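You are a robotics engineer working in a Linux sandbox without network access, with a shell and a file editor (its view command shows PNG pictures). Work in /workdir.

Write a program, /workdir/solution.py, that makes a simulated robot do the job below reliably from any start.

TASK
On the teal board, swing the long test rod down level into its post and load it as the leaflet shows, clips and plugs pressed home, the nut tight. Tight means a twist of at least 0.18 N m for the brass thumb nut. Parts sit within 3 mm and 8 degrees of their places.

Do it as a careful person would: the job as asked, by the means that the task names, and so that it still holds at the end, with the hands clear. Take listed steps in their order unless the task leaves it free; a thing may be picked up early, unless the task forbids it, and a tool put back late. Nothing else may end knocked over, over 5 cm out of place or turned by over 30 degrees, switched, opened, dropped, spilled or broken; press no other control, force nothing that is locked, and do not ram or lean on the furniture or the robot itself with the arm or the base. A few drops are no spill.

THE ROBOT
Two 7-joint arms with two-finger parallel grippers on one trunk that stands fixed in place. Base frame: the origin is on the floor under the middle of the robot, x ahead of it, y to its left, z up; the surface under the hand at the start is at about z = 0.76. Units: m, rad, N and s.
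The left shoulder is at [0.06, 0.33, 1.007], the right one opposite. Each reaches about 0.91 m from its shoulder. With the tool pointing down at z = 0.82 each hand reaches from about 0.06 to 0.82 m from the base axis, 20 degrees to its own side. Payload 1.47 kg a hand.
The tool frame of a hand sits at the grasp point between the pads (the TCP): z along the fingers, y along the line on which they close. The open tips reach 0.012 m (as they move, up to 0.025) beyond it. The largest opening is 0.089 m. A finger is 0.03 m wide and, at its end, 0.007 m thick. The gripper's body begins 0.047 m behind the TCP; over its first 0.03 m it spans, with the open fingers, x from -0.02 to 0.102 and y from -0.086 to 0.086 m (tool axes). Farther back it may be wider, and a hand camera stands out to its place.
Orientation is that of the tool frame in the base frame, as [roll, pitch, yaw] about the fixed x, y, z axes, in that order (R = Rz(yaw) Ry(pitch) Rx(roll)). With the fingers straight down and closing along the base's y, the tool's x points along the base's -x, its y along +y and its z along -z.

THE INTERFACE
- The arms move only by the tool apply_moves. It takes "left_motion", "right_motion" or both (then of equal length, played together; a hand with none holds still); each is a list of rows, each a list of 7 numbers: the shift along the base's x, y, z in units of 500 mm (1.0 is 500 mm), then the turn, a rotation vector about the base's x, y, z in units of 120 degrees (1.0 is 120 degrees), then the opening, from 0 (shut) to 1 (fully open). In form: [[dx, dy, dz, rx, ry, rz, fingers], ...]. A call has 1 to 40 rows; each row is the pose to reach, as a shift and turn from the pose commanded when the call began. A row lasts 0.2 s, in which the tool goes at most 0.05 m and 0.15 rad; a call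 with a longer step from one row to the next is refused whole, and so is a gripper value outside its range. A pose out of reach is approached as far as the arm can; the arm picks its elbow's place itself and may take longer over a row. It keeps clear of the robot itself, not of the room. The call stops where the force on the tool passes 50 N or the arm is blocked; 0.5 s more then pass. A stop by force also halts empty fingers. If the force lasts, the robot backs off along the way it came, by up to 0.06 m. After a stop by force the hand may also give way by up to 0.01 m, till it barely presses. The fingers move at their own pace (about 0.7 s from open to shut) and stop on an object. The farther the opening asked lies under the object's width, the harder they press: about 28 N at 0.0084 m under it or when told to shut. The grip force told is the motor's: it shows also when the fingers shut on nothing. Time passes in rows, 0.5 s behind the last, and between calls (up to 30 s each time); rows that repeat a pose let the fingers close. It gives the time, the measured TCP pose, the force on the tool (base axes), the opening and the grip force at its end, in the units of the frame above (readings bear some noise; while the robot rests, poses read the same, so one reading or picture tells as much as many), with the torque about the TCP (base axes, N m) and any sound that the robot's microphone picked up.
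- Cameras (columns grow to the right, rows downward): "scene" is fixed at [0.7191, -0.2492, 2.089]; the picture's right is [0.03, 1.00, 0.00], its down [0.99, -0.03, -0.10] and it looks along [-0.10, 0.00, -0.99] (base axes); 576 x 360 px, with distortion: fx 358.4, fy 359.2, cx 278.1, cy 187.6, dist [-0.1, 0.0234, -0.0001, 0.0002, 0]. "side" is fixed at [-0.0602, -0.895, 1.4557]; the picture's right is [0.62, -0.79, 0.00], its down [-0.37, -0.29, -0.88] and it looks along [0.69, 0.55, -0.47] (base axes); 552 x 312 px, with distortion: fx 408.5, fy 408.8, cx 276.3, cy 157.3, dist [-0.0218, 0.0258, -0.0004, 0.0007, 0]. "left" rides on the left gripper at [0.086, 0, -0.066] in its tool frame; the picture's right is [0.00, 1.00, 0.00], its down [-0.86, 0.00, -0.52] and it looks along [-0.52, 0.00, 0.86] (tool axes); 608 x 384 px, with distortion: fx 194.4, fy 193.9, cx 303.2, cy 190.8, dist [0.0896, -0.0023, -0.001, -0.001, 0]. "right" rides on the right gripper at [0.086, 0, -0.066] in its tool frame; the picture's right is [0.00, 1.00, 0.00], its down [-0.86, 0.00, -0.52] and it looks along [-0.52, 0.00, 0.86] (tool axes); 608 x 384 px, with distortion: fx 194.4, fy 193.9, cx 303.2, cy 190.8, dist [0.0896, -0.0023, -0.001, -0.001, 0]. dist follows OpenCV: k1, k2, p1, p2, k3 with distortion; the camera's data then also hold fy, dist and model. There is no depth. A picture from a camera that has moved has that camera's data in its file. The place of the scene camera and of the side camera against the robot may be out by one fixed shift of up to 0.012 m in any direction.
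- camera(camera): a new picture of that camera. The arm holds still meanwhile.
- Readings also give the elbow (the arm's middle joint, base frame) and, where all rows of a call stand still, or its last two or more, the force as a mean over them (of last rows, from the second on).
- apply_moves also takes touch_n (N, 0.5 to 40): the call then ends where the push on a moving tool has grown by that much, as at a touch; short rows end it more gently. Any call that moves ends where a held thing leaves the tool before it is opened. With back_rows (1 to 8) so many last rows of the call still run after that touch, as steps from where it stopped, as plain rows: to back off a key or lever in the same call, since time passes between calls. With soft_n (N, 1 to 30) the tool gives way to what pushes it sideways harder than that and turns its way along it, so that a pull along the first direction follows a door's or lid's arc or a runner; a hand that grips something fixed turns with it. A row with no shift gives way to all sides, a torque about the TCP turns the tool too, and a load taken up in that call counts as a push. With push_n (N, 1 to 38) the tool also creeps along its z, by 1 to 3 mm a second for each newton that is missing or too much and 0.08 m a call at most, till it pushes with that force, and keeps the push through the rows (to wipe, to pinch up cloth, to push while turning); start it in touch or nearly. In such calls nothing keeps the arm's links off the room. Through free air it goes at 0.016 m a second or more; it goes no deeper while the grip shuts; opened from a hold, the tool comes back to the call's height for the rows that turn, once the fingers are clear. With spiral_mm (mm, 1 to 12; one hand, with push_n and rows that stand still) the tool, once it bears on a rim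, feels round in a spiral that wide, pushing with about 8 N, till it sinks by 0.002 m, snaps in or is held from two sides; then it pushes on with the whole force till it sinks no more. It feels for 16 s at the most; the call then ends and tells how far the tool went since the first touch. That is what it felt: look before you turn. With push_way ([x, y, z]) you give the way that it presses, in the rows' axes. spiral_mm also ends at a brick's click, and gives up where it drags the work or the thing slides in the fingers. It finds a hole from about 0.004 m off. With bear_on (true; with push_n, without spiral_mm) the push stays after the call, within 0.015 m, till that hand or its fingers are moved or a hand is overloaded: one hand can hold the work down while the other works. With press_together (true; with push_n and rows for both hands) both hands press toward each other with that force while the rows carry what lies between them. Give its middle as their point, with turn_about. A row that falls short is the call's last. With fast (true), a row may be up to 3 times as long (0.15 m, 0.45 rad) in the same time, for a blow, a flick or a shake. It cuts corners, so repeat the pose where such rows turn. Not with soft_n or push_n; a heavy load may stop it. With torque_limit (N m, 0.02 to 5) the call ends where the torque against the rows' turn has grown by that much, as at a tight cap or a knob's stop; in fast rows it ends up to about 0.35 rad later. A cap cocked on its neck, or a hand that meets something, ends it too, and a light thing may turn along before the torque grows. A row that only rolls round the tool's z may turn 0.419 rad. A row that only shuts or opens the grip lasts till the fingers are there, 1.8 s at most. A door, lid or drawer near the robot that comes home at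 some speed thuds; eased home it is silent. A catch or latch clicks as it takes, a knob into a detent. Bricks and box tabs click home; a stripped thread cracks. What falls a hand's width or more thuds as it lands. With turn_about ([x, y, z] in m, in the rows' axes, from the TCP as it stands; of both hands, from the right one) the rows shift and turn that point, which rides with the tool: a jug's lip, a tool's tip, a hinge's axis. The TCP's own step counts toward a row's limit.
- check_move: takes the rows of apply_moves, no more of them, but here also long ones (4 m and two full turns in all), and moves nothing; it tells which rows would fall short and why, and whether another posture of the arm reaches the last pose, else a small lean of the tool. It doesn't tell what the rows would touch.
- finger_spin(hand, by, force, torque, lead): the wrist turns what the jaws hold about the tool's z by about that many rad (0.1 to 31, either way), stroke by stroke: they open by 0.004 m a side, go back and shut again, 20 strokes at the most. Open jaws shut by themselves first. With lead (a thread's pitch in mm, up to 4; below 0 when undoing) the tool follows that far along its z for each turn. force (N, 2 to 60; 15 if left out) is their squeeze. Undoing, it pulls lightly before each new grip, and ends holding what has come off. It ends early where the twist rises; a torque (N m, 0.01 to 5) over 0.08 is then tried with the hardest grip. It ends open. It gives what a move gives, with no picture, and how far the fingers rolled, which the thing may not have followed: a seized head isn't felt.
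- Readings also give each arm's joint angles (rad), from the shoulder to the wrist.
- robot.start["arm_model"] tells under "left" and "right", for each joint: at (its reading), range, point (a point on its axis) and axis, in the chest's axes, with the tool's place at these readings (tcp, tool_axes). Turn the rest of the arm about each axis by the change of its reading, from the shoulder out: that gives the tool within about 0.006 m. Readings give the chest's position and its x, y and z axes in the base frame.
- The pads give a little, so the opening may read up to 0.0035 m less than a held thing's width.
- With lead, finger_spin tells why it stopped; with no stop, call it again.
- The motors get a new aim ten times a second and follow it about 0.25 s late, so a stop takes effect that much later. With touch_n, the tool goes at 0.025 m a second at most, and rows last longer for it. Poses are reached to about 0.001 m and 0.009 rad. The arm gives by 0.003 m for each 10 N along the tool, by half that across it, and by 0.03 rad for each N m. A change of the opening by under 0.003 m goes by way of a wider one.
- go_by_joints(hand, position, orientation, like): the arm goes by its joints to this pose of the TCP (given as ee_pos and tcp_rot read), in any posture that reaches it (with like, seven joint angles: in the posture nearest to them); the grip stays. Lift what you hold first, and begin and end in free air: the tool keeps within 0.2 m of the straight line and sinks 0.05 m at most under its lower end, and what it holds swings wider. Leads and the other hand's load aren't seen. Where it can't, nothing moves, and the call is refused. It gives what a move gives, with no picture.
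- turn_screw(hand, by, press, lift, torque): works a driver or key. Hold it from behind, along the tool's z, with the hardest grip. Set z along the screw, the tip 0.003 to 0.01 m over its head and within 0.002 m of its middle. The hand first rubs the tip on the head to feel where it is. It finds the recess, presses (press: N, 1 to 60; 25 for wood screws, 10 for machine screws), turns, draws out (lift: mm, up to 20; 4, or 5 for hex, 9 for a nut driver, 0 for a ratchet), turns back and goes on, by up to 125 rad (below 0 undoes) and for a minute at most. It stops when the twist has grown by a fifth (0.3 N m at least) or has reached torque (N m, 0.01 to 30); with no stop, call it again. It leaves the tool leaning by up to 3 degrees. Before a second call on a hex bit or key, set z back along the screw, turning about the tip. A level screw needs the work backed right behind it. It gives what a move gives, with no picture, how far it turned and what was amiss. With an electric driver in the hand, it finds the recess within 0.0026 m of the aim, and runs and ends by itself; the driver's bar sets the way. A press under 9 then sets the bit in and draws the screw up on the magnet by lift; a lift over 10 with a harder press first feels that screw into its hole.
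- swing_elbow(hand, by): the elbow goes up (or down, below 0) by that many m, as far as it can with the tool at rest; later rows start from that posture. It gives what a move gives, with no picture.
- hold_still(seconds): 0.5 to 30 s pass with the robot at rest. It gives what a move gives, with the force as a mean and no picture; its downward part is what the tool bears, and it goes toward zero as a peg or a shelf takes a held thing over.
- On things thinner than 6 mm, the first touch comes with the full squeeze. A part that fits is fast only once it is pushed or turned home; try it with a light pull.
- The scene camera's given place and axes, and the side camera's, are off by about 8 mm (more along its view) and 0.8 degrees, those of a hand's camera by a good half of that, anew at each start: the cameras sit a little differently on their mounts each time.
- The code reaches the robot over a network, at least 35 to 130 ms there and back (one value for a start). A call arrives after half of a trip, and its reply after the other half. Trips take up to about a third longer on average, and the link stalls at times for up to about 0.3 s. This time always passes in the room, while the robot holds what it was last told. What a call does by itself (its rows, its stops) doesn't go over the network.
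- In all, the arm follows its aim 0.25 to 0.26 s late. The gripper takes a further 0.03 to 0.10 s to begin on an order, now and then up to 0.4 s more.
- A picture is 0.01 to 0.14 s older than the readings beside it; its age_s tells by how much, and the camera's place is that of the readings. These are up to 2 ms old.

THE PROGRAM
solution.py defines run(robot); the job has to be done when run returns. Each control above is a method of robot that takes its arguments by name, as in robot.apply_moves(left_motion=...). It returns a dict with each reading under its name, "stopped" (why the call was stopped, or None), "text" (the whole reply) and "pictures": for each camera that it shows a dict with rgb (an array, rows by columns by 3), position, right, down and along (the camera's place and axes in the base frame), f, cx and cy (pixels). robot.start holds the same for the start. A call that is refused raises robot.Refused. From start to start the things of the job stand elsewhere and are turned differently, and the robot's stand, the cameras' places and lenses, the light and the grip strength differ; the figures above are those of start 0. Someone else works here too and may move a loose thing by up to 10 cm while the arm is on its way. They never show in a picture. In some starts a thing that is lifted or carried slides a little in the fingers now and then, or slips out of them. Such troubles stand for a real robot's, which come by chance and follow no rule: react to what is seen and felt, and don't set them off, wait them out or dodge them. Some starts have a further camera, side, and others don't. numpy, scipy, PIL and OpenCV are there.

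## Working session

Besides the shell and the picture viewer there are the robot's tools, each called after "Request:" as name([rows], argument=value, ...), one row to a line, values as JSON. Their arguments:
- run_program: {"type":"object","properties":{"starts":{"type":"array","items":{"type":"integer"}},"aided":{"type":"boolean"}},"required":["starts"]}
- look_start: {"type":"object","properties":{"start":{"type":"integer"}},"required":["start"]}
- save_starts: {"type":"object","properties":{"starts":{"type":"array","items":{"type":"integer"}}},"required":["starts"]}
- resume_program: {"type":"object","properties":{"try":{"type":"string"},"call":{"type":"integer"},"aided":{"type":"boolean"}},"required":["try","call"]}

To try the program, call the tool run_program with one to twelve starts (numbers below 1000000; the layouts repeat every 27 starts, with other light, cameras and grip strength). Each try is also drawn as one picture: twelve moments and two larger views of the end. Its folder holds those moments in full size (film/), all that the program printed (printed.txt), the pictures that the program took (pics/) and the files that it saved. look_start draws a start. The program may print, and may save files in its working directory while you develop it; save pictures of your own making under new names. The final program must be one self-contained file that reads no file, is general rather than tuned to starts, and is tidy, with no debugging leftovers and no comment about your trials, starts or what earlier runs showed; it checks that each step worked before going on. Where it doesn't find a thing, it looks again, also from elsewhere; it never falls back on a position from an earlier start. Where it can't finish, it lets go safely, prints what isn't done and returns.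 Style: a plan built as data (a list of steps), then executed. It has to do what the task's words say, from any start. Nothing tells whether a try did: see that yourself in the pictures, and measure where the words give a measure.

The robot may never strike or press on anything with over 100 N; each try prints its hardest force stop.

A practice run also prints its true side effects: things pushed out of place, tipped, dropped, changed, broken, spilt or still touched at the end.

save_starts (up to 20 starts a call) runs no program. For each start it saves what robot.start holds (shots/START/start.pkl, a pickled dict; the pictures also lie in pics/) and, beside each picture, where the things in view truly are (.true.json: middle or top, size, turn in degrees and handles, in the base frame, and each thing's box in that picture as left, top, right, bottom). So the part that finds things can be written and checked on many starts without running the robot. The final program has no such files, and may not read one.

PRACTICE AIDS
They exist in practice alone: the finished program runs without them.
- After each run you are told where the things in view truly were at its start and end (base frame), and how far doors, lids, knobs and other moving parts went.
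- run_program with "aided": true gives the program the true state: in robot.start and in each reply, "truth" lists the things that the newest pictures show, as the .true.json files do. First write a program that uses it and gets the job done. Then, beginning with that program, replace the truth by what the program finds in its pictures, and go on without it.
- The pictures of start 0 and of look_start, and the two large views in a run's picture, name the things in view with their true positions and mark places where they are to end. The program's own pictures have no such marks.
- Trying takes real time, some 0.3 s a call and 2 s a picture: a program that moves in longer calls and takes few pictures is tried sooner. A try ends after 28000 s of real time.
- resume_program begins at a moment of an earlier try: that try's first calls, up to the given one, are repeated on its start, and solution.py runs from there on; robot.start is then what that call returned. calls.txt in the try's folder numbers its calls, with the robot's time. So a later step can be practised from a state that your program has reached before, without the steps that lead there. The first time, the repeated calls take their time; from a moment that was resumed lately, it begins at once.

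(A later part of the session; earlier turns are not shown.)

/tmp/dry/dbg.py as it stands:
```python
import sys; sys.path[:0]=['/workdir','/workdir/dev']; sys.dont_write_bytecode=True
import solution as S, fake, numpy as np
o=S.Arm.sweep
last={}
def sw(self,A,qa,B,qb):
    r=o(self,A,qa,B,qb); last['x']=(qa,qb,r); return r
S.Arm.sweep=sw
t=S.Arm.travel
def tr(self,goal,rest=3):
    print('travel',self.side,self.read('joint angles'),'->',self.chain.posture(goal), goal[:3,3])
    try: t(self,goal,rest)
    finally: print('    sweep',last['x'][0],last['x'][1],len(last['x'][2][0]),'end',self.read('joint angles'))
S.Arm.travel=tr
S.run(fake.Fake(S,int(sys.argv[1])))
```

```bash
cd /workdir; cat dev/s4_models.py dev/s5_parts.py dev/s7_eyes.py
```

```text
# ---------------------------------------------------------------- the kit (mm; board frame: origin under the board's middle, on the floor)

def about(size, middle=0.0):
    return middle - size / 2, middle + size / 2


def block(size, at, heights):
    return box(about(size[0], at[0]), about(size[1], at[1]), heights)


SIGNS = list(itertools.product((-1, 1), repeat=2))
SLAB = block((280, 660), (0, 0), (760, 772))
PLATE = block((150, 390), (35, 0), (772, 778))
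POST_SOCKET = block((24.5, 30.2), (20, 75), (778, 792))
PLUG_SOCKET = block((20.3, 34.3), (-20, -165), (778, 792))
POST_HOLDER = block((18, 24), (30, -260), (772, 788))
HOLDERS = [block((12.8, 28.1), (-60, -270), (772, 785.7)), block((4.4, 20), (-90, -180), (772, 786.2)),
           block((4.5, 28), (50, 260), (772, 790)), POST_HOLDER]
CORNERS = [box((35 + a * x0, 35 + a * 83.7), (b * y0, b * y1), (772, 777))
           for a, b in SIGNS for x0, y0, y1 in ((76, 177.5, 196.3), (57.7, 196.3, 203.6))]
PEGS = [tube(6.6, (772, 775.7), at=(x, y, 0)) for x, y in ((-90, -100), (-90, 100), (-90, 180), (-45, 270))]
PEG_BOXES = np.array(PEGS)
BOARD = Shape([SLAB, PLATE, POST_SOCKET, PLUG_SOCKET] + HOLDERS + CORNERS, PEGS, spacing=4,
              loops=[("face", block((4.4, 19.2), (-20, -165), (778, 792)))])

PIVOT = pose([0.020, -0.135, 0.857])
MOTOR_AXIS = pose([0, -0.128, 0.905]) @ turn(X, 38)
MOTOR = [box((27, 66), (-172, -93), (778, 912)), box((8, 30), (-145, -125), (847, 867)), box((-12, 75), (-192, -160), (778, 785)),
         box((42, 108), (-45, 105), (-32, 32), MOTOR_AXIS), box((58, 92), (-80, -45), (-14, 14), MOTOR_AXIS),
         *(box((14, 80), (-45, 45), (-19, 19), PIVOT @ turn(X, angle)) for angle in (0, 45, 90, 135))]
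ROD_BOXES = [box((-2, 2), (-12, 304), (-8, 8))] + [box((-6.5, 6.5), about(3, s), (2.5, 5.5)) for s in (126, 152, 262, 296)]
ROD_WIDTH, ROD_RAISED, OVER_POST = 0.004, 54.8, 7
LEAFLET = pose([0.186, 0.298, 0.760])
SHEET = turn(Y, 28) @ pose(R=axes_from(-X, Z))
EASEL = box((-212, 212), (0, 302), (-110, 2), SHEET)
EASEL_AT_MOST = box((-275, 275), (-30, 302), (-110, 40), SHEET)
PRINT = Shape(loops=[("face", box((106, 197.5), (33.5, 69), (0, 1), SHEET))], spacing=3)
RISER_LEG = Shape(tubes=[tube(22, (760, 836), at=(182, -99, 0)), tube(38, (760, 766), at=(182, -99, 0))], spacing=3)
ROOM = [box((-175, 700), (-1200, 560), (660, 760)), box((200, 900), (520, 1200), (660, 1000)),
        box((155, 600), (-620, -70), (836, 858)), *RISER_LEG.tubes,
        box((205, 600), (-620, -70), (760, 836)), box((163, 600), (-620, -420), (760, 900)),
        box((175, 212), (-270, -190), (858, 888)), box((186, 200), (-420, -60), (858, 868)),
        box((225, 600), (-620, -70), (858, 920)), box((192, 310), (-75, -12), (845, 890)),
        box((270, 400), (-160, 10), (858, 972))]


UPRIGHT, ON_SIDE, ON_END = [np.eye(4)], [turn(X, 90)], [turn(Y, 90)]


class Part:
    """A loose part. Its frame has the origin under its middle, x along its length and z up as it is fitted.

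    holds: where fingers may grip it, as (turn of the closing line from y, width, half length, heights), in mm.
    seat: its place in the board's frame. entry: how far (mm) it goes in from the first touch.
    rests: the ways in which it can be put down. push: the force (N) that presses it home.
    proud: how far (mm) above its seat the hand may leave it, to be pressed home from above.
    """

    def __init__(self, name, colour, shape, holds=(), seat=None, entry=0, rests=UPRIGHT, push=0, proud=0):
        self.name, self.colour, self.shape, self.holds = name, colour, shape, holds
        self.seat, self.entry, self.rests, self.push, self.proud = seat, entry * MM, rests, push, proud * MM
        self.is_round = len(shape.boxes) == 0
        self.turns = np.array([turn(Z, a) for a in range(0, 360, 15 if self.is_round else 180)])
        rounded = [C @ turn(Z, a) @ np.diag([0.97, 0.42, 1, 1]) for C in shape.tubes for a in (0, 45, 90, 135)]
        self.solids = np.reshape(list(shape.boxes) + rounded, (-1, 4, 4))
        self.middle = (shape.hull.max(0) + shape.hull.min(0)) / 2
        self.bulk = self.solids[np.argmax(np.abs(np.linalg.det(self.solids))), :3, 3]

    def overturned(self, T):
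        """The pose in which its bulk is where it is in T, but the other way up."""
        return T @ pose(self.bulk) @ turn(X, 180) @ pose(-self.bulk)

    def differ(self, A, B):
        """Distance (m) and angle (degrees) between two of its poses, its symmetry allowed for."""
        cosine = A[:3, 2] @ B[:3, 2] if self.is_round else min(A[:3, 2] @ B[:3, 2], abs(A[:3, 0] @ B[:3, 0]))
        return np.linalg.norm(apply(A, self.middle) - apply(B, self.middle)), np.degrees(np.arccos(min(1.0, cosine)))


def seat(x, y, z):
    return pose(np.array([x, y, z]) * MM) @ turn(Z, 90)


def bore(diameter, height):
    """The two rims of a hole along z."""
    return [("ring", tube(diameter, (0, height)) @ turn(X, flip)) for flip in (0, 180)]


def disc(name, colour, diameter, height, z, entry):
    shape = Shape(tubes=[tube(diameter, (0, height))], loops=bore(9, height))
    holds = [(a, diameter, 1, (0, height)) for a in range(0, 180, 15)]
    return Part(name, colour, shape, holds, seat(20, 145, z), entry, UPRIGHT + ON_SIDE)


POST = Part("rest post", BLUE,
            Shape([block((14, 8), (0, 0), (0, 14)), block((21.7, 17.6), (0, 0), (14, 69))]
                  + [box(about(21.7), (s * 3, s * 8.8), (69, 81.5)) for s in (1, -1)], rounding=0.5),
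            [(0, 17.6, 10, (55, 75)), (90, 21.7, 8, (55, 75))], seat(20, 75, 779), 14, ON_SIDE + ON_END, push=12)
LEVEL = Part("bubble level", ORANGE_AND_LIME,
             Shape([box(about(44), about(15.7), (12, 18))]
                   + [box(about(20), (s * 3.8, s * 7.85), (0, 12)) for s in (1, -1)]
                   + [box((s * 16, s * 22), about(15.7), (18, 29)) for s in (1, -1)],
                   [tube(10.2, about(32), 0, (0, 0, 23.3))], rounding=0.7),
             [(0, 15.7, 10, (5, 18)), (90, 44, 7, (13, 28))], seat(20, 5, 853.3), 12, UPRIGHT + ON_SIDE, push=12)
SADDLE = Part("weight saddle", None,
              Shape([box(about(28), about(22), (17, 25))] + [box(about(28), (s * 2.35, s * 11), (0, 17)) for s in (1, -1)],
                    [tube(7.7, (25, 69.5))], rounding=0.4),
              [(0, 22, 13, (4, 25)), (90, 28, 10, (14, 25))], seat(20, 145, 849), 17, UPRIGHT + ON_SIDE + ON_END, push=12)
LARGE = disc("large weight", slate, 52, 12, 874, 44.5)
MEDIUM = disc("medium weight", RED, 40, 10.5, 886, 32.5)
SMALL = disc("small weight", GREEN, 29.6, 10, 896.5, 22)
WEIGHTS = [LARGE, MEDIUM, SMALL]
NUT = Part("thumb nut", BRASS, Shape(tubes=[tube(25.6, (3.5, 14)), tube(16, (0, 3.5))], loops=bore(8.5, 14)),
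           [(a, 25.5, 1, (3.5, 14)) for a in range(0, 180, 15)], seat(20, 145, 906.5), 12, UPRIGHT + ON_SIDE, proud=6.9)
PLUG = Part("power plug", RED,
            Shape([box(about(27.5), about(12.5), (12.3, 36))]
                  + [box((s * 3, s * 9), about(2.8), (0, 12.3)) for s in (1, -1)], rounding=1.2),
            [(0, 12.5, 12, (14, 35)), (90, 27.5, 5, (14, 35))], seat(-20, -165, 780), 12, ON_SIDE, push=25, proud=4.5)
PARTS = [POST, LEVEL, SADDLE, LARGE, MEDIUM, SMALL, NUT, PLUG]
POST_IN_HOLDER = seat(30, -260, 773)
ROD_END = Part("test rod", None, Shape([box((-2, 2), (222, 303), (-8, 8))] + ROD_BOXES[-2:]))


# ---------------------------------------------------------------- finding the board

BOARD_FACE = Shape([block((280, 660), (0, 0), (771.7, 772))], spacing=5)


def planar(T, x):
    return nudged(T, np.array([x[0], x[1], 0, 0, 0, x[2]]))


def spot_board(pictures):
    """The board's rough pose: the rectangle that holds most of the teal that the pictures show. None if there is too little."""
    cell, best = 0.005, (0.0, None)
    u, v = np.meshgrid(np.arange(-80, 81) * cell, np.arange(-150, 151) * cell, indexing="ij")
    for yaw in range(-20, 21, 2):
        frame = pose([0.55, 0, 0]) @ turn(Z, yaw)
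        ground = apply(frame, np.stack([u, v, np.full(u.shape, BOARD_TOP)], -1))
        teal = np.zeros(u.shape, np.float32)
        for picture in pictures:
            at = picture.project(ground)
            teal = np.maximum(teal, sample(TEAL(picture), at) * picture.inside(at))
        inside, around = (cv2.boxFilter(teal, -1, (133 + rim, 57 + rim), normalize=False, borderType=cv2.BORDER_CONSTANT)
                          for rim in (0, 8))
        score = (2 * inside - around) / (133 * 57)
        i = np.unravel_index(np.argmax(score), score.shape)
        best = max(best, (score[i], frame @ pose([u[i], v[i], 0])), key=lambda item: item[0])
    if best[0] < 0.3:
        return None
    x = align([(p, BOARD_FACE) for p in pictures], lambda x, i: inverse(pictures[i].camera) @ planar(best[1], x),
              [0.02, 0.02, 0.05], (8, 5, 3), TEAL)
    return planar(best[1], x)


def spot_leaflet(pictures, board):
    """The leaflet's pose in the board's frame, from the grey plate printed in its corner. None if that isn't seen."""
    shifts = np.arange(-48, 49, 3) * MM
    poses = np.array([planar(LEAFLET, x) for x in itertools.product(shifts, shifts, np.radians(np.arange(-12, 13, 2)))])
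    inwards = PRINT.points.mean(0) - PRINT.points[::2]
    inwards = unit(inwards - PRINT.tangents[::2] * (inwards * PRINT.tangents[::2]).sum(1, keepdims=True)) * 3.5 * MM
    contrast, count = np.zeros(len(poses)), np.full(len(poses), 20.0)
    for picture in pictures:
        local = np.float32(inverse(picture.camera) @ board @ poses)
        dark, light = (np.float32(PRINT.points[::2] + s * inwards) @ local[:, :3, :3].swapaxes(1, 2) + local[:, None, :3, 3] for s in (1, -1))
        at, beside, shade = picture.pixels(dark), picture.pixels(light), np.log(colours(picture)[2] + 0.05)
        seen = (dark[..., 2] > 0.05) & (sample(depths(picture), at) > 0.1)
        contrast += (np.clip(sample(shade, beside) - sample(shade, at), -0.5, 0.5) * seen).sum(1)
        count += seen.sum(1)
    best = poses[np.argmax(contrast / count)]
    if (contrast / count).max() < 0.2:
        return None
    views = [(p, PRINT) for p in pictures if apply(inverse(p.camera) @ board @ best, PRINT.points)[:, 2].min() > 0.05]
    return planar(best, align(views, lambda x, i: inverse(views[i][0].camera) @ board @ planar(best, x), [0.005, 0.005, 0.05], (3, 2, 1.5)))


# ---------------------------------------------------------------- looking at the bench

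OVERVIEWS = [("right", (-90, -90), (-0.15, 0.2), -90), ("right", (-30, -290), (0.1, -0.1), -180),
             ("right", (100, -260), (0.0, -0.45), -270), ("left", (-90, 130), (-0.15, -0.2), 90),
             ("left", (-20, 300), (0.1, 0.1), 180), ("left", (130, 130), (-0.1, 0.4), 270)]
OTHER_VIEWS = [("right", (0, -380), (-0.3, 0.0), -90), ("right", (135, -170), (0.0, -0.9), -270),
               ("right", (-40, -60), (-0.5, 0.0), -60), ("left", (40, 400), (-0.3, 0.0), 90),
               ("left", (150, -40), (0.0, 0.9), 270), ("left", (20, 100), (-0.5, 0.0), 60),
               ("left", (100, 290), (-0.2, -0.2), 130)]


def around(point):
    return point + np.random.default_rng(0).normal(0, 0.005, (100, 3))


class Bench:
    """The arms, their cameras, and what is known of the things on the table."""

    def __init__(self, robot):
        self.robot = robot
        self.arms = self.left, self.right = [Arm(robot, side, self.obstacles) for side in ("left", "right")]
        self.mounts = {arm: CAMERA_MOUNT for arm in self.arms}
        self.board = None
        self.easel = LEAFLET @ EASEL_AT_MOST
        self.rod_angle = ROD_RAISED
        self.places = {}

    def other(self, arm):
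        return self.left if arm is self.right else self.right

    def rod(self, angle):
        return self.board @ PIVOT @ turn(X, angle)

    def boxes(self, without=None):
        """Boxes round all that stands still, leaving out one part or the rod."""
        solids = [self.board @ np.concatenate([MOTOR, ROOM, [self.easel], BOARD.cores[0], PEGS])]
        solids += [[arm.chain.column for arm in self.arms]]
        solids += [] if without is ROD_END else [self.rod(self.rod_angle) @ np.array(ROD_BOXES)]
        return np.concatenate(solids + [T @ part.solids for part, T in self.places.items() if part is not without])

    def obstacles(self, arm):
        return np.concatenate([self.boxes(), self.other(arm).body()])

    def furnish(self, picture, subject=None):
        picture.furnish(np.concatenate([picture.hand, self.boxes(subject)]), [(BOARD, self.board), (RISER_LEG, self.board)])

    def picture(self, arm, subject=None):
        """A picture from a hand's camera. The tool's place is the mean of the two readings that tell it."""
        data = self.robot.camera(camera=arm.side)["pictures"][arm.side]
        told = pose(data["position"], axes_from(data["along"], np.array(data["down"]))) @ inverse(CAMERA_MOUNT)
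        tool = nudged(told, offset(told, arm.tool) / 2)
        picture = Picture(data, tool, lambda: self.mounts[arm])
        picture.arm, picture.hand = arm, tool @ hand_boxes(arm.opening)[:11]
        if self.board is None:
            picture.furnish(picture.hand, [])
        else:
            self.furnish(picture, subject)
        return picture

    def park(self, arm):
        if not arm.parked:
            arm.travel(arm.home, rest=0)

    def viewpoints(self, arms, subject, target, distance, rating):
        """(arm, tool pose) pairs from which a camera has a free view of a point, the best first.

        rating(yaws, ways) gives the cost of each hand yaw with its way from the point to the camera.
        """
        grid = np.array(list(itertools.product(range(0, 360, 20), (-30, -15, 0, 15, 30, 50, 70), (4, 16, 30), (1, 1.25, 1.6, 2.1))))
        tools = np.array([attitude(yaw, lean) for yaw, lean in grid[:, :2]])
        cameras, off = tools @ CAMERA_MOUNT, np.radians(grid[:, 2:3])
        ways = cameras[:, :3, 1] * np.sin(off) - cameras[:, :3, 2] * np.cos(off)
        eyes = target + ways * distance * grid[:, 3:]
        tools[:, :3, 3] = eyes - cameras[:, :3, 3]
        base = rating(grid[:, 0], ways) + 3 * (grid[:, 3] - 1) + (grid[:, 1] / 60) ** 2 + (grid[:, 2] / 45) ** 2
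        boxes, walls, queue = self.boxes(), self.boxes(subject), []
        rim = target + 0.016 * np.array([X, -X, Y, -Y, 0.3 * Z]) + 0.004 * Z
        covered = hidden(rim, rim[-1] + MM * Z, walls)
        for i in np.argsort(base):
            while queue and queue[0][0] < base[i]:
                yield queue.pop(0)[1:]
            cost = base[i] + 6 * (hidden(rim, eyes[i], walls) & ~covered).mean()
            if cost > base[i] + 3 or gaps(tools[i] @ hand_boxes(FULL_OPENING), boxes, 0.02).min() < 1.2 * MARGIN:
                continue
            for arm in arms:
                q = arm.chain.posture(tools[i])
                if q is not None and gaps(arm.chain.link_boxes(q), boxes).min() > 1.2 * MARGIN:
                    effort = 0.25 * np.abs(q - arm.joints).max() + 3 * max(0.0, 0.3 - arm.chain.slack(q))
                    effort += np.linalg.norm(target[:2] - arm.chain.points[0, :2]) + 0.3 * (not self.other(arm).parked)
                    queue = sorted(queue + [(cost + effort, arm, tools[i])], key=lambda item: item[0])
        yield from (item[1:] for item in queue)

    def look(self, subject, target, distance, rating, arms=None):
        """A picture of a point from the best viewpoint that a hand can get to."""
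        for arm, tool in itertools.islice(self.viewpoints(arms or self.arms, subject, target, distance, rating), 6):
            try:
                self.park(self.other(arm))
                arm.prepare(FULL_OPENING)
                arm.travel(tool)
            except Trouble:
                continue
            return self.picture(arm, subject)
        raise Trouble("no camera could be brought to a view")

    def overviews(self, views, subject=None):
        """Wide pictures, each given as (hand, point on the board in mm, slant of the view, yaw of the hand)."""
        pictures = []
        for side, point, slant, yaw in views:
            def rating(yaws, ways):
                return 12 * (1 - ways @ unit([*slant, 1])) + 4 * (1 - np.cos(np.radians(yaws - yaw)))
            target = apply(self.board, [point[0] * MM, point[1] * MM, BOARD_TOP])
            with contextlib.suppress(Trouble):
                pictures.append(self.look(subject, target, 0.28, rating, [getattr(self, side)]))
        return pictures

    def calibrate(self, pictures):
        """Fit the board's pose and both camera mounts to the board's edges in the pictures."""
        for shape, reaches, layer in [(BOARD_FACE, (10, 6, 4, 3), TEAL), (BOARD, (3, 2, 1.5, 1.5), None)]:
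            board, known = self.board, {arm: offset(CAMERA_MOUNT, self.mounts[arm]) for arm in self.arms}

            def mount(x, arm):
                return nudged(CAMERA_MOUNT, known[arm] + (x[3:9] if arm is self.left else x[9:]))

            x = align([(p, shape) for p in pictures],
                      lambda x, i: inverse(pictures[i].carrier @ mount(x, pictures[i].arm)) @ planar(board, x),
                      [0.01, 0.01, 0.03] + ([0.008] * 3 + [0.012] * 3) * 2, reaches, layer)
            self.board, self.mounts = planar(board, x), {arm: mount(x, arm) for arm in self.arms}

    def survey(self):
        """Find the board, set the cameras right by it, and see roughly where everything lies."""
        self.board, self.mounts = None, {arm: CAMERA_MOUNT for arm in self.arms}
        first = [self.picture(arm) for arm in self.arms]
        self.board = spot_board(first)
        if self.board is None:
            self.board = spot_board(first + [Picture(self.robot.camera(camera="scene")["pictures"]["scene"])])
        if self.board is None:
            for arm in self.arms:
                arm.straight(shifted(arm.tool, 0.04 * (Z + arm.sign * Y)), rest=2)
            raise Trouble("the teal board is not in view")
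        self.places = {POST: self.board @ POST_IN_HOLDER}
        pictures = self.overviews(OVERVIEWS)
        if len(pictures) < 4:
            raise Trouble("the board could not be seen from enough sides")
        self.calibrate(first + pictures)
        self.places = {POST: self.board @ POST_IN_HOLDER}
        for picture in pictures:
            picture.furnish(picture.hand, [])
        leaflet = spot_leaflet([p for p in pictures if p.arm is self.left], self.board)
        self.easel = self.easel if leaflet is None else leaflet @ EASEL
        for picture in pictures:
            self.furnish(picture)
        for part in (LEVEL, MEDIUM, SMALL, NUT, PLUG, LARGE, SADDLE):
            guess = self.likeliest(pictures, part, None, [])
            if guess is not None:
                self.places[part] = guess

    def spots(self, pictures, part, near=None, misses=()):
        """Where on the table, or within some 15 cm of a point, the pictures hint at a part."""
        area = TABLE_AREA
        if near is not None:
            area = [np.clip(c, low, high) + np.array([-0.15, 0.15]) for c, (low, high) in zip(apply(inverse(self.board), near), area)]
        taken = [apply(T, other.middle) for other, T in self.places.items() if other is not part]
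        return likely_spots(pictures, part, self.board, area, taken + list(misses))

    def possible(self, part, T):
        """Whether a part in this pose rests on something and lies inside nothing."""
        solids, fixed = T @ part.solids, self.board @ np.r_[MOTOR, ROOM, [self.easel, SLAB, PLATE]]
        return gaps(solids, fixed).min() > -0.009 and gaps(solids, self.boxes(part)).min() < 0.006

    def likeliest(self, pictures, part, near, tried):
        """The pose that wide pictures suggest for a part, away from the points tried; or None."""
        for _ in range(4):
            spots = self.spots(pictures, part, near, tried)
            if len(spots) == 0:
                break
            guess = search(pictures, part, self.board, spots)[0]
            tried.append(apply(guess, part.middle))
            if self.possible(part, guess):
                return guess
        return None

    def leads(self, part):
        """Poses worth a close look: the last known one, then what ever wider searches turn up."""
        searches, misses = [(OVERVIEWS, None), (OTHER_VIEWS, None)], []
        if part in self.places:
            yield self.places[part]
            near = apply(self.places[part], part.middle)
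            x, y, _ = apply(inverse(self.board), near) / MM
            side, sign = ("left", 1) if near[1] > 0 else ("right", -1)
            searches.insert(0, ([(side, (x, y), (-0.3, 0), 90 * sign), (side, (x, y), (0, 0.4 * sign), 240 * sign)], near))
        for views, near in searches:
            pictures = self.overviews(views, part)
            for _ in range(2 if near is not None else 3):
                guess = self.likeliest(pictures, part, near, misses)
                if guess is not None and max(shown(picture, part, guess) for picture in pictures) > 0.45:
                    yield guess

    def inspect(self, part, guess):
        """A part's exact pose, from two close pictures of the place where it is thought to be. None if it isn't there."""
        for _ in range(2):
            self.places[part], middle = guess, apply(guess, part.middle)
            first = self.look(part, middle, 0.13, lambda yaws, ways: 8 * (ways[:, 2] - 0.85) ** 2)
            guess = best_fit([first], part, self.board, around(middle), guess)
            if shown(first, part, guess) < 0.75:
                guess = best_fit([first], part, self.board, np.r_[self.spots([first], part, middle), around(middle)], guess)
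            if shown(first, part, guess) < 0.55:
                return None
            if np.linalg.norm(apply(guess, part.middle) - middle) < 0.03:
                break
        self.places[part], middle = guess, apply(guess, part.middle)
        edge_on = guess[:3, 2] * (part is NUT and abs(guess[2, 2]) < 0.8)

        def rating(yaws, ways):
            return 8 * (ways[:, 2] - 0.7) ** 2 + 6 * np.maximum(0, ways @ unit(first.eye - middle) - 0.55) + 10 * np.abs(ways @ edge_on)
        pictures = [first, self.look(part, middle, 0.13, rating)]
        T = best_fit(pictures, part, self.board, around(middle), guess)
        clear = [shown(picture, part, T) for picture in pictures]
        if min(clear) < (0.5 if part.colour else 0.68) or np.mean(clear) < 0.7 or not self.possible(part, T):
            return None
        return label_on_top(pictures, part, T) if part in WEIGHTS else T

    def find(self, part):
        for guess in self.leads(part):
            with contextlib.suppress(Trouble):
                T = self.inspect(part, guess)
                if T is not None:
                    self.places[part] = T
                    return T
        self.places.pop(part, None)
        raise Trouble(f"the {part.name} is nowhere to be seen")

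    def measure_rod(self, picture):
        """The rod's angle, from its free end in a picture."""
        angles = np.arange(-2, 60, 0.1)
        poses = np.array([self.rod(angle) for angle in angles])
        best = np.argmax(match([picture], ROD_END, poses, 0.8 * MM)[0])
        return angles[best] if shown(picture, ROD_END, poses[best]) > 0.6 else None
```

```bash
cd /workdir; cat dev/g20.py; echo ------; cat dev/g21.py; echo -----; cat dev/gw.py; echo ----; cat dev/dbg.py
```

```text
"""rake poses: g20.py N"""
exec(open('/workdir/dev/gw.py').read())
n = int(sys.argv[1]); b = scene(n, POST); P = b.places[PLUG]; b.places.pop(POST); boxes = b.boxes(PLUG); rng = np.random.default_rng(0)
hull = apply(P, PLUG.shape.hull); Lh = apply(inverse(b.board), hull) * 1000; print(Lh.min(0), Lh.max(0))
def make(v, h):
    g = pose([0, 0, .071]) @ turn(Z, h) @ attitude(0, v[3]) @ pose([0, 0, .006 - tip_reach(.02)])
    R = attitude(v[0], v[1]) @ turn(X, v[2]) @ inverse(g); R[:3, 3] = apply(b.board, [v[4] * MM, v[5] * MM, v[6] * MM]); return R, R @ g
def ev(v, h, show=False):
    post, tool = make(v, h); w = .0176 if h == 0 else .0217
    mine = np.r_[tool @ hand_boxes(w), post @ POST.solids]; want = np.r_[ROOM_WANTED, [MM] * 4]
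    D = gaps(mine, boxes, .02); s = D.min(1) - want
    free = gaps(mine, P @ PLUG.solids, .01).min() - .001
    bite = max(-gaps(shifted(post, -d * Y) @ POST.solids[:2], P @ PLUG.solids[:1], .05).min() for d in (.015, .03)) - .005
    if show: print(h, v.round(), 'bite %.1f' % (bite * 1000), post[:3, 2].round(2), tool[:3, 2].round(2), [(int(k), int(D[k].argmin()), round(float(D[k].min()) * 1000, 1)) for k in np.argsort(s)[:3]], [a.side[0] for a in b.arms if strain(a, tool, Z, boxes) < np.inf])
    return min(s.min(), free, bite, (60 - abs(v[3])) * MM)
N = 6000
V = np.c_[rng.uniform(0, 360, N), rng.uniform(-70, 70, N), rng.normal(0, 25, N), rng.uniform(-45, 45, N), rng.uniform(125, 155, N), Lh[:, 1].max() + rng.uniform(0, 12, N), rng.uniform(765, 780, N)]; H = rng.choice([0, 90], N)
S = np.array([ev(v, h) for v, h in zip(V, H)])
for i in np.argsort(-S)[:10]:
    v, s = V[i], S[i]
    for k in range(1200):
        w = v + rng.normal(size=7) * [4, 4, 4, 4, 1.5, 1.5, 1] * rng.choice([.3, 1]); t = ev(w, H[i])
        if t > s: v, s = w, t
    print('%.1f' % (s * 1000), end=' '); ev(v, H[i], True)
------
exec(open('/workdir/dev/gw.py').read())
n = int(sys.argv[1]); b = scene(n, PLUG); boxes = b.boxes(PLUG)
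for x in (128, 'edge', 172):
    line = f'{x}:'
    for y in (-205, -220, -235, -260, -300):
        line += f' {y}:'
        for yaw in (0, 60, 120, 270):
            T = lying(b, PLUG, 160 if x == 'edge' else x, y, yaw, turn(X, 90))
            if x == 'edge':
                T = shifted(T, X * (b.board[0, 3] + .141 - apply(T, PLUG.shape.hull)[:, 0].min())); T = resting(PLUG, b.board, T[None])[0]
            elif x == 128: T = shifted(T, Z * (.772 - apply(T, PLUG.shape.hull)[:, 2].min()))
            G = rough_grasps(PLUG, T, b.board); ok = []
            for w in {g.width for g in G}:
                some = [g for g in G if g.width == w]; tools = T @ np.array([g.tool for g in some])
                ok += [g for g, c in zip(some, crowding(tools, w, boxes, -tools[:, :3, 2])) if c < np.inf]
            line += 'Y' if any(strain(a, T @ g.tool, -(T @ g.tool)[:3, 2], boxes) < np.inf for g in ok[:300] for a in b.arms) else '-'
    print(line, flush=True)
-----
exec(open('/workdir/dev/g1.py').read().split("if __name__")[0])
import resource
def scene(n, part):
    b = world(n); b.rod_angle = 0 if part is not POST else ROD_RAISED
    for p in PARTS:
        if p is part: break
        b.places[p] = b.board @ p.seat
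    return b
def lying(b, part, x, y, yaw, rest): return resting(part, b.board, (pose(apply(b.board, [x * MM, y * MM, .77])) @ turn(Z, yaw) @ rest @ pose(-part.middle))[None])[0]
def mem(): return resource.getrusage(0).ru_maxrss // 1000
def put(arm, T, w):
    q = arm.chain.posture(T); arm.reply = {'stopped': None, f'{arm.side}_ee_pos': T[:3, 3], f'{arm.side}_tcp_rot': Rotation.from_matrix(T[:3, :3]).as_euler('xyz'), f'{arm.side}_opening': w, f'{arm.side}_joint angles': q}; return q is not None
def px(b, P): L = apply(inverse(b.board), P) * 1000; return np.int32(np.stack([400 - L[..., 1] * .9, 230 - L[..., 0] * .9], -1))
def plan_view(b):
    im = np.full((410, 800, 3), 255, np.uint8)
    for B in sorted(b.boxes(), key=lambda B: B[2, 3] + np.abs(B[2, :3]).sum()):
        top = B[2, 3] + np.abs(B[2, :3]).sum(); g = int(np.clip(235 - (top - .76) * 700, 90, 240))
        cv2.fillConvexPoly(im, cv2.convexHull(px(b, apply(B, list(itertools.product((-1, 1), repeat=3))))), (g, g, g))
    return im
----


# ================================================================ DEV ONLY
import pickle, time, traceback
np.set_printoptions(precision=2, suppress=True, linewidth=200)
_S = {'f': None, 'n': 0, 't': 0.0, 'calls': 0, 'log': []}
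def _rel(part, T):
    f = _S['f']; c = apply(inverse(f.board) @ T, part.middle) * 1000; d, a = part.differ(T, f.board @ part.seat) if part.seat is not None else (1, 0)
    if d < .02: return 'seat+%s a%.1f' % ((apply(T, part.middle) - apply(f.board @ part.seat, part.middle)) * 1000, a)
    return '%s tilt %.0f' % (c.round(), np.degrees(np.arccos(np.clip(T[2, 2], -1, 1))))
_TRUE = {'rest post': 'forked rest post', 'bubble level': 'clip-on bubble level', 'large weight': 'large test weight', 'medium weight': 'medium test weight', 'small weight': 'small test weight', 'thumb nut': 'brass thumb nut', 'power plug': 'power link plug', 'weight saddle': 'weight saddle'}
def _true(part, T, axes=np.eye(3)):
    t = [t for t in _S.get('truth') or [] if t['name'] == _TRUE.get(part.name)]
    return 'TRUE-est %s tilt %+.0f' % (((t[0]['centre'] - apply(T, part.middle)) @ axes * 1000).round(1), t[0].get('tilt', 0) - np.degrees(np.arccos(min(1, T[2, 2])))) if t else ''
_print = print
def _say(*a):
    with open('debug.txt', 'a') as out: _print('  [%.0f #%d p%d]' % (_S['t'], _S['calls'], _S['n']), *a, file=out)
def print(*a):
    with open('debug.txt', 'a') as out: _print(*a, file=out)
    if not a[0].startswith('done'): _print(*[str(x)[:150] if 'Traceback' not in str(x) else x for x in a], flush=True)
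def _wrap(owner, name, after):
    old = getattr(owner, name) if isinstance(owner, type) else globals()[name]
    def new(*a, **k):
        r = old(*a, **k); after(r, *a, **k); return r
    setattr(owner, name, new) if isinstance(owner, type) else globals().__setitem__(name, new)
def _state(f):
    return {'board': f.board, 'easel': f.easel, 'rod': f.rod_angle, 'places': {p.name: T for p, T in f.places.items()}, 'mounts': {a.side: m for a, m in f.mounts.items()},
            'hold': {a.side: a.hold and (a.hold.part.name, a.hold.T, a.hold.width, a.hold.rough) for a in f.arms}, 'order': {a.side: a.order for a in f.arms},
            'reply': {a.side: {k: v for k, v in a.reply.items() if k not in ('pictures', 'arm_model')} for a in f.arms}, 'calls': _S['calls']}
def _picture(p, f, arm, subject=None):
    _S['calls'] += 1; _S['n'] += 1; p.number = _S['n']
    _S['log'].append(dict(_state(f), n=_S['n'], side=arm.side, subject=subject and subject.name, carrier=p.carrier, hand=p.hand, blockers=p.blockers, fits=[], truth=_S.get('truth'),
                          jpg=cv2.imencode('.png', np.uint8(p.rgb))[1], focal=p.focal, centre=p.centre, lens=p.lens))
def _shown(r, p, part, T):
    if hasattr(p, 'number'): _S['log'][p.number - 1]['fits'].append((part.name, T, r))
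def _rows(r, arm, twists, **k):
    _S['calls'] += 1; _S['t'] = arm.reply.get('time', 0)
    extra = [l for l in arm.reply['text'].splitlines() if not l.startswith(('left_', 'right_', 'time', 'chest', 'left joints', 'right joints')) and l.strip()]
    if r or 'push_n' in k or any('heard' in l for l in extra):
        h = arm.hold
        _say(arm.side, {a: b for a, b in k.items() if a != 'push_way'}, 'F', arm.read('wrist_force'), 'w%.1f' % (arm.opening * 1000), _rel(h.part, arm.tool @ h.T) if h else (arm.tool[:3, 3] - _S['f'].board[:3, 3]) * 1000, '|', ' / '.join(extra)[:260])
_wrap(Bench, 'picture', _picture); _wrap(None, 'shown', _shown); _wrap(Arm, 'rows', _rows)
def _last(k): return ','.join('%.2f' % e['fits'][-1][2] for e in _S['log'][-k:] if e['fits'])
_wrap(Bench, 'survey', lambda r, f: _say('board', f.board[:2, 3] * 1000, *['%s %s;' % (p.name[-6:], _rel(p, T)) for p, T in f.places.items()]))
_wrap(Bench, 'inspect', lambda r, f, part, g: _say('inspect', part.name, _rel(part, g), '->', r is not None and _rel(part, r), _last(2), _true(part, g if r is None else r)))
_wrap(Bench, 'measure_rod', lambda r, f, p: _say('rod', r, _last(1)))
_wrap(None, 'plan_move', lambda r, *a: r[0] and _say('plan', 'ROUGH' * r[0].grasp.rough, r[0].arm.side, '%.1f' % r[0].cost, np.round(r[0].grasp.kind, 3), 'direct' if r[1] else 'stage ' + _rel(a[1], r[0].goal)))
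_wrap(Fitter, 'check_hold', lambda r, f, arm: _say('hold moved %.1f' % (r * 1000), _last(1), 'w%.1f' % (arm.opening * 1000), _true(arm.hold.part, arm.tool @ arm.hold.T, arm.tool[:3, :3])))
_wrap(Fitter, 'seen_in_seat', lambda r, f, arm, part, h: _say('seen in seat', r, _rel(part, f.places[part]), _last(1), _true(part, f.places[part])))
_wrap(Fitter, 'resists', lambda r, f, arm, t: _S.__setitem__('calls', _S['calls'] + 1) or _say('resists', r, [t['yaw'] for t in _S['f'].robot.camera(camera=arm.side).get('truth') or [] if 'nut' in t['name']], 'J7', arm.read('joint angles')[6]))
_wrap(Fitter, 'confirm', lambda r, f, arm, part: _say('confirm', _last(1)))
_wrap(Fitter, 'is_home', lambda r, f, part, T, above=0: part.differ(T, f.board @ part.seat)[0] < .02 and _say('home?', part.name, r, _rel(part, T), _last(1)))
_wrap(None, 'low_route', lambda r, *a: r or _say('NO LOW ROUTE'))
_wrap(Arm, 'route', lambda r, arm, goal, pref: arm.hold and _say('route', r and '%d rows, risk max %.2f' % (len(r), fall_risk(_S['f'].board, np.array([apply(T @ arm.hold.T, arm.hold.part.middle) for T in r])).max())))
_init = Bench.__init__
def _new_init(f, robot):
    _S['f'] = f
    if RESUME:
        robot.start['arm_model'] = pickle.load(open('/workdir/shots/%d/start.pkl' % RESUME['layout'], 'rb'))['arm_model']
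    _init(f, robot)
    spin, cam = robot.finger_spin, robot.camera
    def camera(**k):
        r = cam(**k); _S['truth'] = r.get('truth'); return r
    robot.camera = camera
    def finger_spin(**k):
        r = spin(**k); _S['calls'] += 1
        _say('spin', (np.array(r[k['hand'] + '_ee_pos']) - f.board[:3, 3]) * 1000, ' / '.join(l for l in r['text'].splitlines() if not l.startswith(('left_', 'right_', 'time', 'chest', 'left joints', 'right joints')))[:260]); return r
    robot.finger_spin = finger_spin
    swing = robot.swing_elbow
    def swing_elbow(**k):
        a = getattr(f, k['hand']); q, T, el = a.read('joint angles'), a.tool, a.read('elbow'); r = swing(**k); _S['calls'] += 1
        _say('swing', k['hand'], 'by %.0f got %.0f' % (k['by'] * 1000, 1000 * (r[k['hand'] + '_elbow'][2] - el[2])), q, np.array(r[k['hand'] + '_joint angles']), 'moved %.1f' % (1000 * np.linalg.norm(r[k['hand'] + '_ee_pos'] - T[:3, 3])), 'dt %.1f' % (r['time'] - a.reply['time']), bool(a.hold), r['stopped'], r['text'].splitlines()[0][:90]); return r
    robot.swing_elbow = swing_elbow
    if RESUME:
        e = pickle.load(open(RESUME['log'], 'rb'))[RESUME['picture'] - 1]; by = {p.name: p for p in PARTS}
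        f.board, f.easel, f.rod_angle, f.places = e['board'], e['easel'], e['rod'], {by[n]: T for n, T in e['places'].items()}
        for a in f.arms:
            f.mounts[a], a.order = e['mounts'][a.side], e['order'][a.side]; h = e['hold'][a.side]; a.hold = h and Hold(by[h[0]], *h[1:])
        _S['calls'] = e['calls']
Bench.__init__ = _new_init
RESUME = None
_run = run
def run(robot):
    if RESUME: PLAN[:] = PLAN[RESUME['step']:RESUME.get('until')]
    try: _run(robot)
    except Exception: print(traceback.format_exc())
    finally: pickle.dump(_S['log'], open('log.pk', 'wb'))
```

```bash
cd /workdir; ls runs/023_start192 runs/023_start192/film | head -40; cat dev/lg.py; cat dev/g1.py | head -30; time python3 dev/g20.py 57
```

```text
runs/023_start192:
calls.txt
debug.txt
film
film.png
log.pk
pics
printed.txt
solution.py

runs/023_start192/film:
00_0s.png
01_58s.png
02_95s.png
03_141s.png
04_205s.png
05_260s.png
06_374s.png
07_470s.png
08_661s.png
09_993s.png
10_1115s.png
11_1271s.png
"""lg.py RUN n n n ... : crops of logged pictures with their last fit -> view/a.png"""
exec(open('/workdir/dev/tools.py').read())
np.set_printoptions(precision=2, suppress=True, linewidth=200)
BY = {p.name: p for p in PARTS + [ROD_END]}
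def getlog(run): return pickle.load(open(glob.glob(f'/workdir/runs/{run}*/log.pk')[-1], 'rb'))
def pic(e):
    m = e['mounts'][e['side']]
    p = Picture({'rgb': cv2.imdecode(e['jpg'], 1), 'position': [0, 0, 0], 'along': Z, 'down': Y, 'f': e['focal'][0], 'fy': e['focal'][1], 'cx': e['centre'][0], 'cy': e['centre'][1], 'dist': e['lens']}, e['carrier'], lambda: m)
    p.hand = e['hand']; p.furnish(e['blockers'], [] if e['board'] is None else [(BOARD, e['board']), (RISER_LEG, e['board'])]); return p
def bench(e, layout):
    start = pickle.load(open(f'/workdir/shots/{layout % 27}/start.pkl', 'rb'))
    f = Fitter(types.SimpleNamespace(start=start)); f.board, f.easel, f.rod_angle, f.places = e['board'], e['easel'], e['rod'], {BY[n]: T for n, T in e['places'].items()}
    for a in f.arms:
        f.mounts[a], a.order, a.reply = e['mounts'][a.side], e['order'][a.side], e['reply'][a.side]; h = e['hold'][a.side]; a.hold = h and Hold(BY[h[0]], h[1], h[2], len(h) > 3 and h[3])
    return f
if __name__ == '__main__':
    L = getlog(sys.argv[1]); ims = []; full = sys.argv[2] == 'full'
    for n in sys.argv[2 + full:]:
        e = L[int(n) - 1]; p = pic(e); fits = [(BY[f[0]], f[1]) for f in e['fits'][-1:]]
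        if full or not fits: ims.append(label(draw(p, [(q.shape, T) for q, T in fits], zoom=1 if full else .5, size=None), f'p{n}')); continue
        part, T = fits[0]; c = apply(T, part.middle); size = int(np.clip(2.6 * np.linalg.norm(part.shape.hull - part.middle, axis=1).max() * 194 / np.linalg.norm(p.eye - c) * 1.15, 60, 300))
        ims += [label(draw(p, it, c, (size, size), zoom=300 / size), f'p{n} {e["fits"][-1][2]:.2f}') for it in ([], [(part.shape, T)])]
    cv2.imwrite('/workdir/view/a.png', grid(ims, 3 if full else 6))
exec(open('/workdir/dev/data.py').read())
import time
out = {**pickle.load(open('/workdir/dev/closea.pk', 'rb')), **pickle.load(open('/workdir/dev/closeb.pk', 'rb'))}
def world(n):
    d = dataset(n); start = pickle.load(open(f'/workdir/shots/{n % 27}/start.pkl', 'rb'))
    b = Bench(types.SimpleNamespace(start=start)); b.board = B = d['board']; b.easel = inverse(B) @ d['leaflet'] @ EASEL
    b.places = {p: out[n, p.name][0] for p in PARTS if (n, p.name) in out}; b.places[POST] = B @ POST_IN_HOLDER
    if n == 73: b.places[SADDLE] = resting(SADDLE, B, (pose(apply(B, [.192, .069, .77])) @ turn(Z, 60) @ turn(X, 90) @ pose(-SADDLE.middle))[None])[0]
    if n in (57, 61): b.places[NUT] = NUT.overturned(b.places[NUT])
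    return b
if __name__ == '__main__':
  for n in [int(a) for a in sys.argv[1:]] or ALL:
    b = world(n); B = b.board; line = f'{n % 27:2d}'; t0 = time.time()
    for part in PARTS:
        b.rod_angle = 54.8 if part is POST else 0
        if part in b.places:
            T = b.places[part]; tilt = np.degrees(np.arccos(min(1, T[2, 2]))); txt = ''
            for k in range(4):
                try: c, last = plan_move(b.arms, part, T, B, b.boxes(part))
                except Trouble: txt += ' NONE!!'; break
                txt += f' {c.arm.side[0]}{c.cost:.1f}({c.grasp.kind[0]},{c.grasp.kind[1]})'; T = c.goal
                if last: break
            else: txt += ' LOOP!!'
            if k or 'NONE' in txt or c.cost > 3.5: line += f' | {part.name.split()[-1 if "weight" not in part.name[3:] else 0][:3]} t{tilt:.0f}' + txt
        b.places[part] = B @ part.seat
    print(line, f'{time.time() - t0:.0f}s', flush=True)
[ 127.04 -157.79  760.92] [ 162.19 -117.78  790.7 ]
5.8 90 [  -2.   -8.   56.  -15.  151. -104.  774.] bite 5.8 [0.2  0.79 0.58] [ 0.05 -0.83 -0.56] [(18, 22, 6.8), (17, 22, 7.2), (10, 19, 12.5)] ['l']
4.8 90 [ 240.  -54.  -37.  -26.  153. -107.  775.] bite 4.8 [-0.31  0.54  0.78] [ 0.21 -0.86 -0.47] [(18, 22, 5.8), (17, 22, 5.8), (2, 11, 6.9)] ['l']
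5.7 90 [ 295.  -52.   20.    3.  139. -105.  782.] bite 5.7 [-0.03  0.84  0.54] [ 0.01 -0.81 -0.58] [(17, 22, 6.8), (15, 23, 11.8), (8, 19, 11.4)] ['l']
3.9 0 [ 258.  -42.  -21.    8.  148. -110.  779.] bite 4.0 [-0.18  0.78  0.6 ] [ 0.21 -0.68 -0.7 ] [(18, 22, 4.9), (14, 3, 9.0), (17, 22, 5.2)] []
4.4 90 [ 319.  -45.   25.   -2.  154. -106.  772.] bite 4.5 [-0.18  0.73  0.66] [ 0.2  -0.74 -0.64] [(17, 22, 5.4), (18, 22, 5.4), (15, 23, 16.8)] []
6.0 0 [ 196.    8.  -55.   16.  138. -106.  782.] bite 6.0 [-0.02  0.81  0.58] [ 0.3  -0.77 -0.57] [(17, 22, 7.0), (0, 11, 11.4), (18, 22, 11.3)] []
4.1 0 [ 246.  -41.  -30.    0.  147. -109.  778.] bite 4.1 [-0.22  0.73  0.65] [ 0.23 -0.73 -0.65] [(18, 22, 5.1), (17, 22, 5.3), (14, 3, 9.8)] []
5.9 90 [ 129.   73.  -28.   24.  139. -106.  782.] bite 5.9 [-0.06  0.77  0.63] [ 0.15 -0.95 -0.26] [(17, 22, 6.9), (18, 22, 11.7), (1, 11, 12.5)] ['l']
6.0 90 [ 281.  -42.   -0.   29.  136. -109.  783.] bite 6.0 [-0.18  0.93  0.33] [ 0.12 -0.65 -0.75] [(17, 22, 7.0), (18, 22, 7.0), (8, 19, 13.0)] []
4.3 90 [ 224.  -36.  -43.  -11.  154. -110.  774.] bite 4.3 [-0.27  0.67  0.7 ] [ 0.16 -0.79 -0.6 ] [(18, 22, 5.3), (2, 11, 6.5), (17, 22, 5.5)] []
real	0m21.165s
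user	0m21.270s
sys	0m0.084s
```

```bash
cd /workdir; head -40 runs/023_start192/debug.txt | cut -c1-260; grep -n "plug" runs/023_start192/debug.txt | cut -c1-200 | head -20
```

```text
  [4 #4 p2] swing left by 54 got 50 [ 0.35 -1.12 -0.5   2.44 -0.45  1.75 -1.54] [-0.33 -0.92 -0.17  2.47 -0.14  1.58 -2.  ] moved 0.1 dt 1.5 False None time: 5.7
  [24 #13 p5] swing right by 27 got 22 [ 0.08 -1.01 -0.39  2.46 -0.33  1.66 -1.74] [-0.36 -0.92 -0.15  2.47 -0.13  1.58 -2.03] moved 0.7 dt 1.3 False None time: 25.7
done: find the board and the parts
  [72 #26 p10] inspect rest post [  30. -260.  814.] tilt 0 -> [  30. -260.  813.] tilt 0 0.75,0.85 TRUE-est [-0.1 -0.1  1.4] tilt -0
  [72 #26 p10] plan  left 1.7 [270.   22.5   0.   14. ] direct
  [83 #29 p10] swing right by 16 got 14 [-0.08 -0.97 -0.32  2.46 -0.26  1.62 -1.84] [-0.33 -0.92 -0.17  2.47 -0.13  1.59 -2.01] moved 0.6 dt 1.1 False None time: 83.8
  [95 #32 p10] swing left by 22 got 18 [ 0.61  0.83  0.72  1.3  -0.97  1.16  1.51] [ 0.84  0.72  0.33  1.33 -0.67  1.02  1.4 ] moved 0.5 dt 1.3 False None time: 96.4
  [95 #33 p11] confirm 0.78
  [112 #43 p12] confirm 0.83
  [116 #46 p13] hold moved 1.0 0.81 w22.0 TRUE-est [ 1.3  0.  -0.1] tilt -0
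  [116 #46 p13] route 43 rows, risk max 0.26
  [139 #53 p14] hold moved 0.3 0.68 w22.0 TRUE-est [1.3 0.5 0.1] tilt -0
  [147 #58 p14] left {'touch_n': 3} F [-0.5  0.7  1.4] w22.0 seat+[-0.15 -0.45 12.04] a0.1 | stopped in row 4 (left hand): the force on the tool changed by as much as was asked; the commanded pose now lies on the row's line, as far along as the tool got
  [149 #59 p14] left {'push_n': 12, 'spiral_mm': 4} F [-0.4 -0.4 -0.1] w22.0 seat+[-1.29 -0.38 -0.46] a0.2 | the left tool went since the first touch: [-0.0005, 0.0006, -0.0106] / heard: snap / stopped in row 3 (left hand): it sank and bears again, or is held 
  [152 #60 p14] left {'push_n': 12} F [-4.7  2.6  8.8] w22.0 seat+[-1.22 -0.4  -0.55] a0.2 | 
  [156 #63 p15] seen in seat True seat+[-0.54 -0.17  0.  ] a0.0 0.62 TRUE-est [0.3 0.  0.2] tilt +0
done: press the rest post into its socket
  [161 #65 p15] swing left by 66 got 62 [ 0.45 -1.17 -0.53  2.43 -0.5   1.8  -1.48] [-0.28 -0.92 -0.2   2.47 -0.16  1.59 -1.98] moved 1.3 dt 1.5 False None time: 162.6
  [168 #67 p16] rod 54.70000000000005 1.17
  [203 #80 p16] right {'touch_n': 8} F [-1.  -0.5  0.8] w4.9 [ 19.91 106.34 874.7 ] | stopped in row 11 (right hand): the force on the tool changed by as much as was asked; the commanded pose now lies on the row's line, as far along as the tool got
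  [205 #81 p16] right {'push_n': 10} F [-3.8 -3.1 10.2] w4.9 [ 19.91 106.34 874.6 ] | 
  [218 #86 p16] swing right by 31 got 24 [ 0.13 -1.03 -0.41  2.45 -0.35  1.68 -1.7 ] [-0.3  -0.92 -0.19  2.47 -0.15  1.59 -1.99] moved 0.5 dt 1.3 False None time: 219.7
  [226 #89 p17] rod 1.7763568394002505e-15 1.07
done: swing the rod down into the post
  [239 #93 p19] inspect bubble level [-159. -232.  775.] tilt 5 -> [-158. -233.  775.] tilt 1 1.10,0.93 TRUE-est [ 0.1 -0.3 -1. ] tilt -1
  [239 #93 p19] plan  left 1.6 [90. 15.  0.  5.] direct
  [247 #96 p20] confirm 1.04
  [262 #106 p21] confirm 1.03
  [266 #109 p22] hold moved 0.0 1.05 w43.8 TRUE-est [ 0.  -0.5  1.1] tilt -1
  [266 #109 p22] route 39 rows, risk max 0.36
  [287 #116 p23] hold moved 1.0 0.96 w43.8 TRUE-est [ 0.7  0.1 -0.2] tilt -1
  [295 #121 p23] left {'touch_n': 3} F [-1.8  0.9 -0.2] w43.8 seat+[-0.44 -0.21  0.12] a0.2 | heard: snap / stopped in row 6 (left hand): the force on the tool changed by as much as was asked; the commanded pose now lies on the row's line, as far along as the 
  [297 #122 p23] left {'push_n': 12} F [-5.6  4.5 11.6] w43.8 seat+[-0.44 -0.28  0.12] a0.4 | 
  [302 #125 p24] seen in seat True seat+[-0.66 -0.11  0.  ] a0.0 0.96 TRUE-est [ 0.4 -0.1  0.2] tilt +0
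done: clip the bubble level onto the rod
  [314 #130 p26] inspect weight saddle [-126.   17.  807.] tilt 0 -> [-126.   17.  807.] tilt 0 1.19,1.21 TRUE-est [ 0.2 -0.1  0.3] tilt -0
  [314 #130 p26] plan  right 1.3 [ 0.  0.  0. 10.] direct
  [321 #132 p26] swing left by 56 got 50 [ 0.37 -1.13 -0.5   2.44 -0.46  1.76 -1.52] [-0.3  -0.92 -0.18  2.47 -0.15  1.59 -1.99] moved 0.2 dt 1.4 False None time: 322.2
  [329 #135 p27] confirm 1.15
  [341 #143 p28] confirm 1.59
112:  [1018 #382 p68] inspect power plug [ 149. -130.  773.] tilt 59 -> [ 143. -139.  778.] tilt 116 0.83,0.76 TRUE-est [-0.   0.2  0. ] tilt -2
113:trouble (press the power plug into its socket): no hand can get at the power plug
114:  [1042 #387 p70] inspect power plug [ 143. -139.  778.] tilt 116 -> [ 143. -139.  777.] tilt 116 0.81,0.82 TRUE-est [-0.1 -0.1  0.6] tilt -2
115:trouble (press the power plug into its socket): no hand can get at the power plug
116:  [1066 #392 p72] inspect power plug [ 143. -139.  777.] tilt 116 -> [ 143. -139.  778.] tilt 116 0.81,0.77 TRUE-est [-0.2  0.1  0.3] tilt -2
117:trouble (press the power plug into its socket): no hand can get at the power plug
118:  [1096 #398 p74] inspect power plug [ 143. -139.  778.] tilt 116 -> [ 143. -139.  778.] tilt 117 0.79,0.76 TRUE-est [0.1 0.1 0.1] tilt -3
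119:trouble (press the power plug into its socket): no hand can get at the power plug
120:  [1126 #404 p76] inspect power plug [ 143. -139.  778.] tilt 117 -> [ 143. -139.  777.] tilt 115 0.82,0.75 TRUE-est [-0.   0.2  0.6] tilt -1
121:trouble (press the power plug into its socket): no hand can get at the power plug
122:  [1155 #410 p78] inspect power plug [ 143. -139.  777.] tilt 115 -> [ 143. -139.  778.] tilt 116 0.83,0.76 TRUE-est [-0.1  0.1  0.1] tilt -2
123:trouble (press the power plug into its socket): no hand can get at the power plug
124:  [1182 #416 p80] inspect power plug [ 143. -139.  778.] tilt 116 -> [ 143. -139.  778.] tilt 116 0.83,0.77 TRUE-est [0.1 0.2 0.3] tilt -2
125:trouble (press the power plug into its socket): no hand can get at the power plug
126:  [1208 #422 p82] inspect power plug [ 143. -139.  778.] tilt 116 -> [ 143. -139.  778.] tilt 116 0.84,0.78 TRUE-est [0.1 0.1 0.2] tilt -2
127:trouble (press the power plug into its socket): no hand can get at the power plug
128:  [1233 #428 p84] inspect power plug [ 143. -139.  778.] tilt 116 -> [ 143. -139.  778.] tilt 116 0.82,0.75 TRUE-est [-0.   0.2 -0.2] tilt -2
129:trouble (press the power plug into its socket): no hand can get at the power plug
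130:  [1259 #434 p86] inspect power plug [ 143. -139.  778.] tilt 116 -> [ 143. -139.  778.] tilt 115 0.82,0.76 TRUE-est [0.1 0.2 0.4] tilt -1
131:trouble (press the power plug into its socket): no hand can get at the power plug
```

```bash
cd /workdir; python3 dev/lg.py 023_start192 full 3 4 5 8 67 68 69 70 7; cp view/a.png view/l3.png
```

```text
(no output)
```

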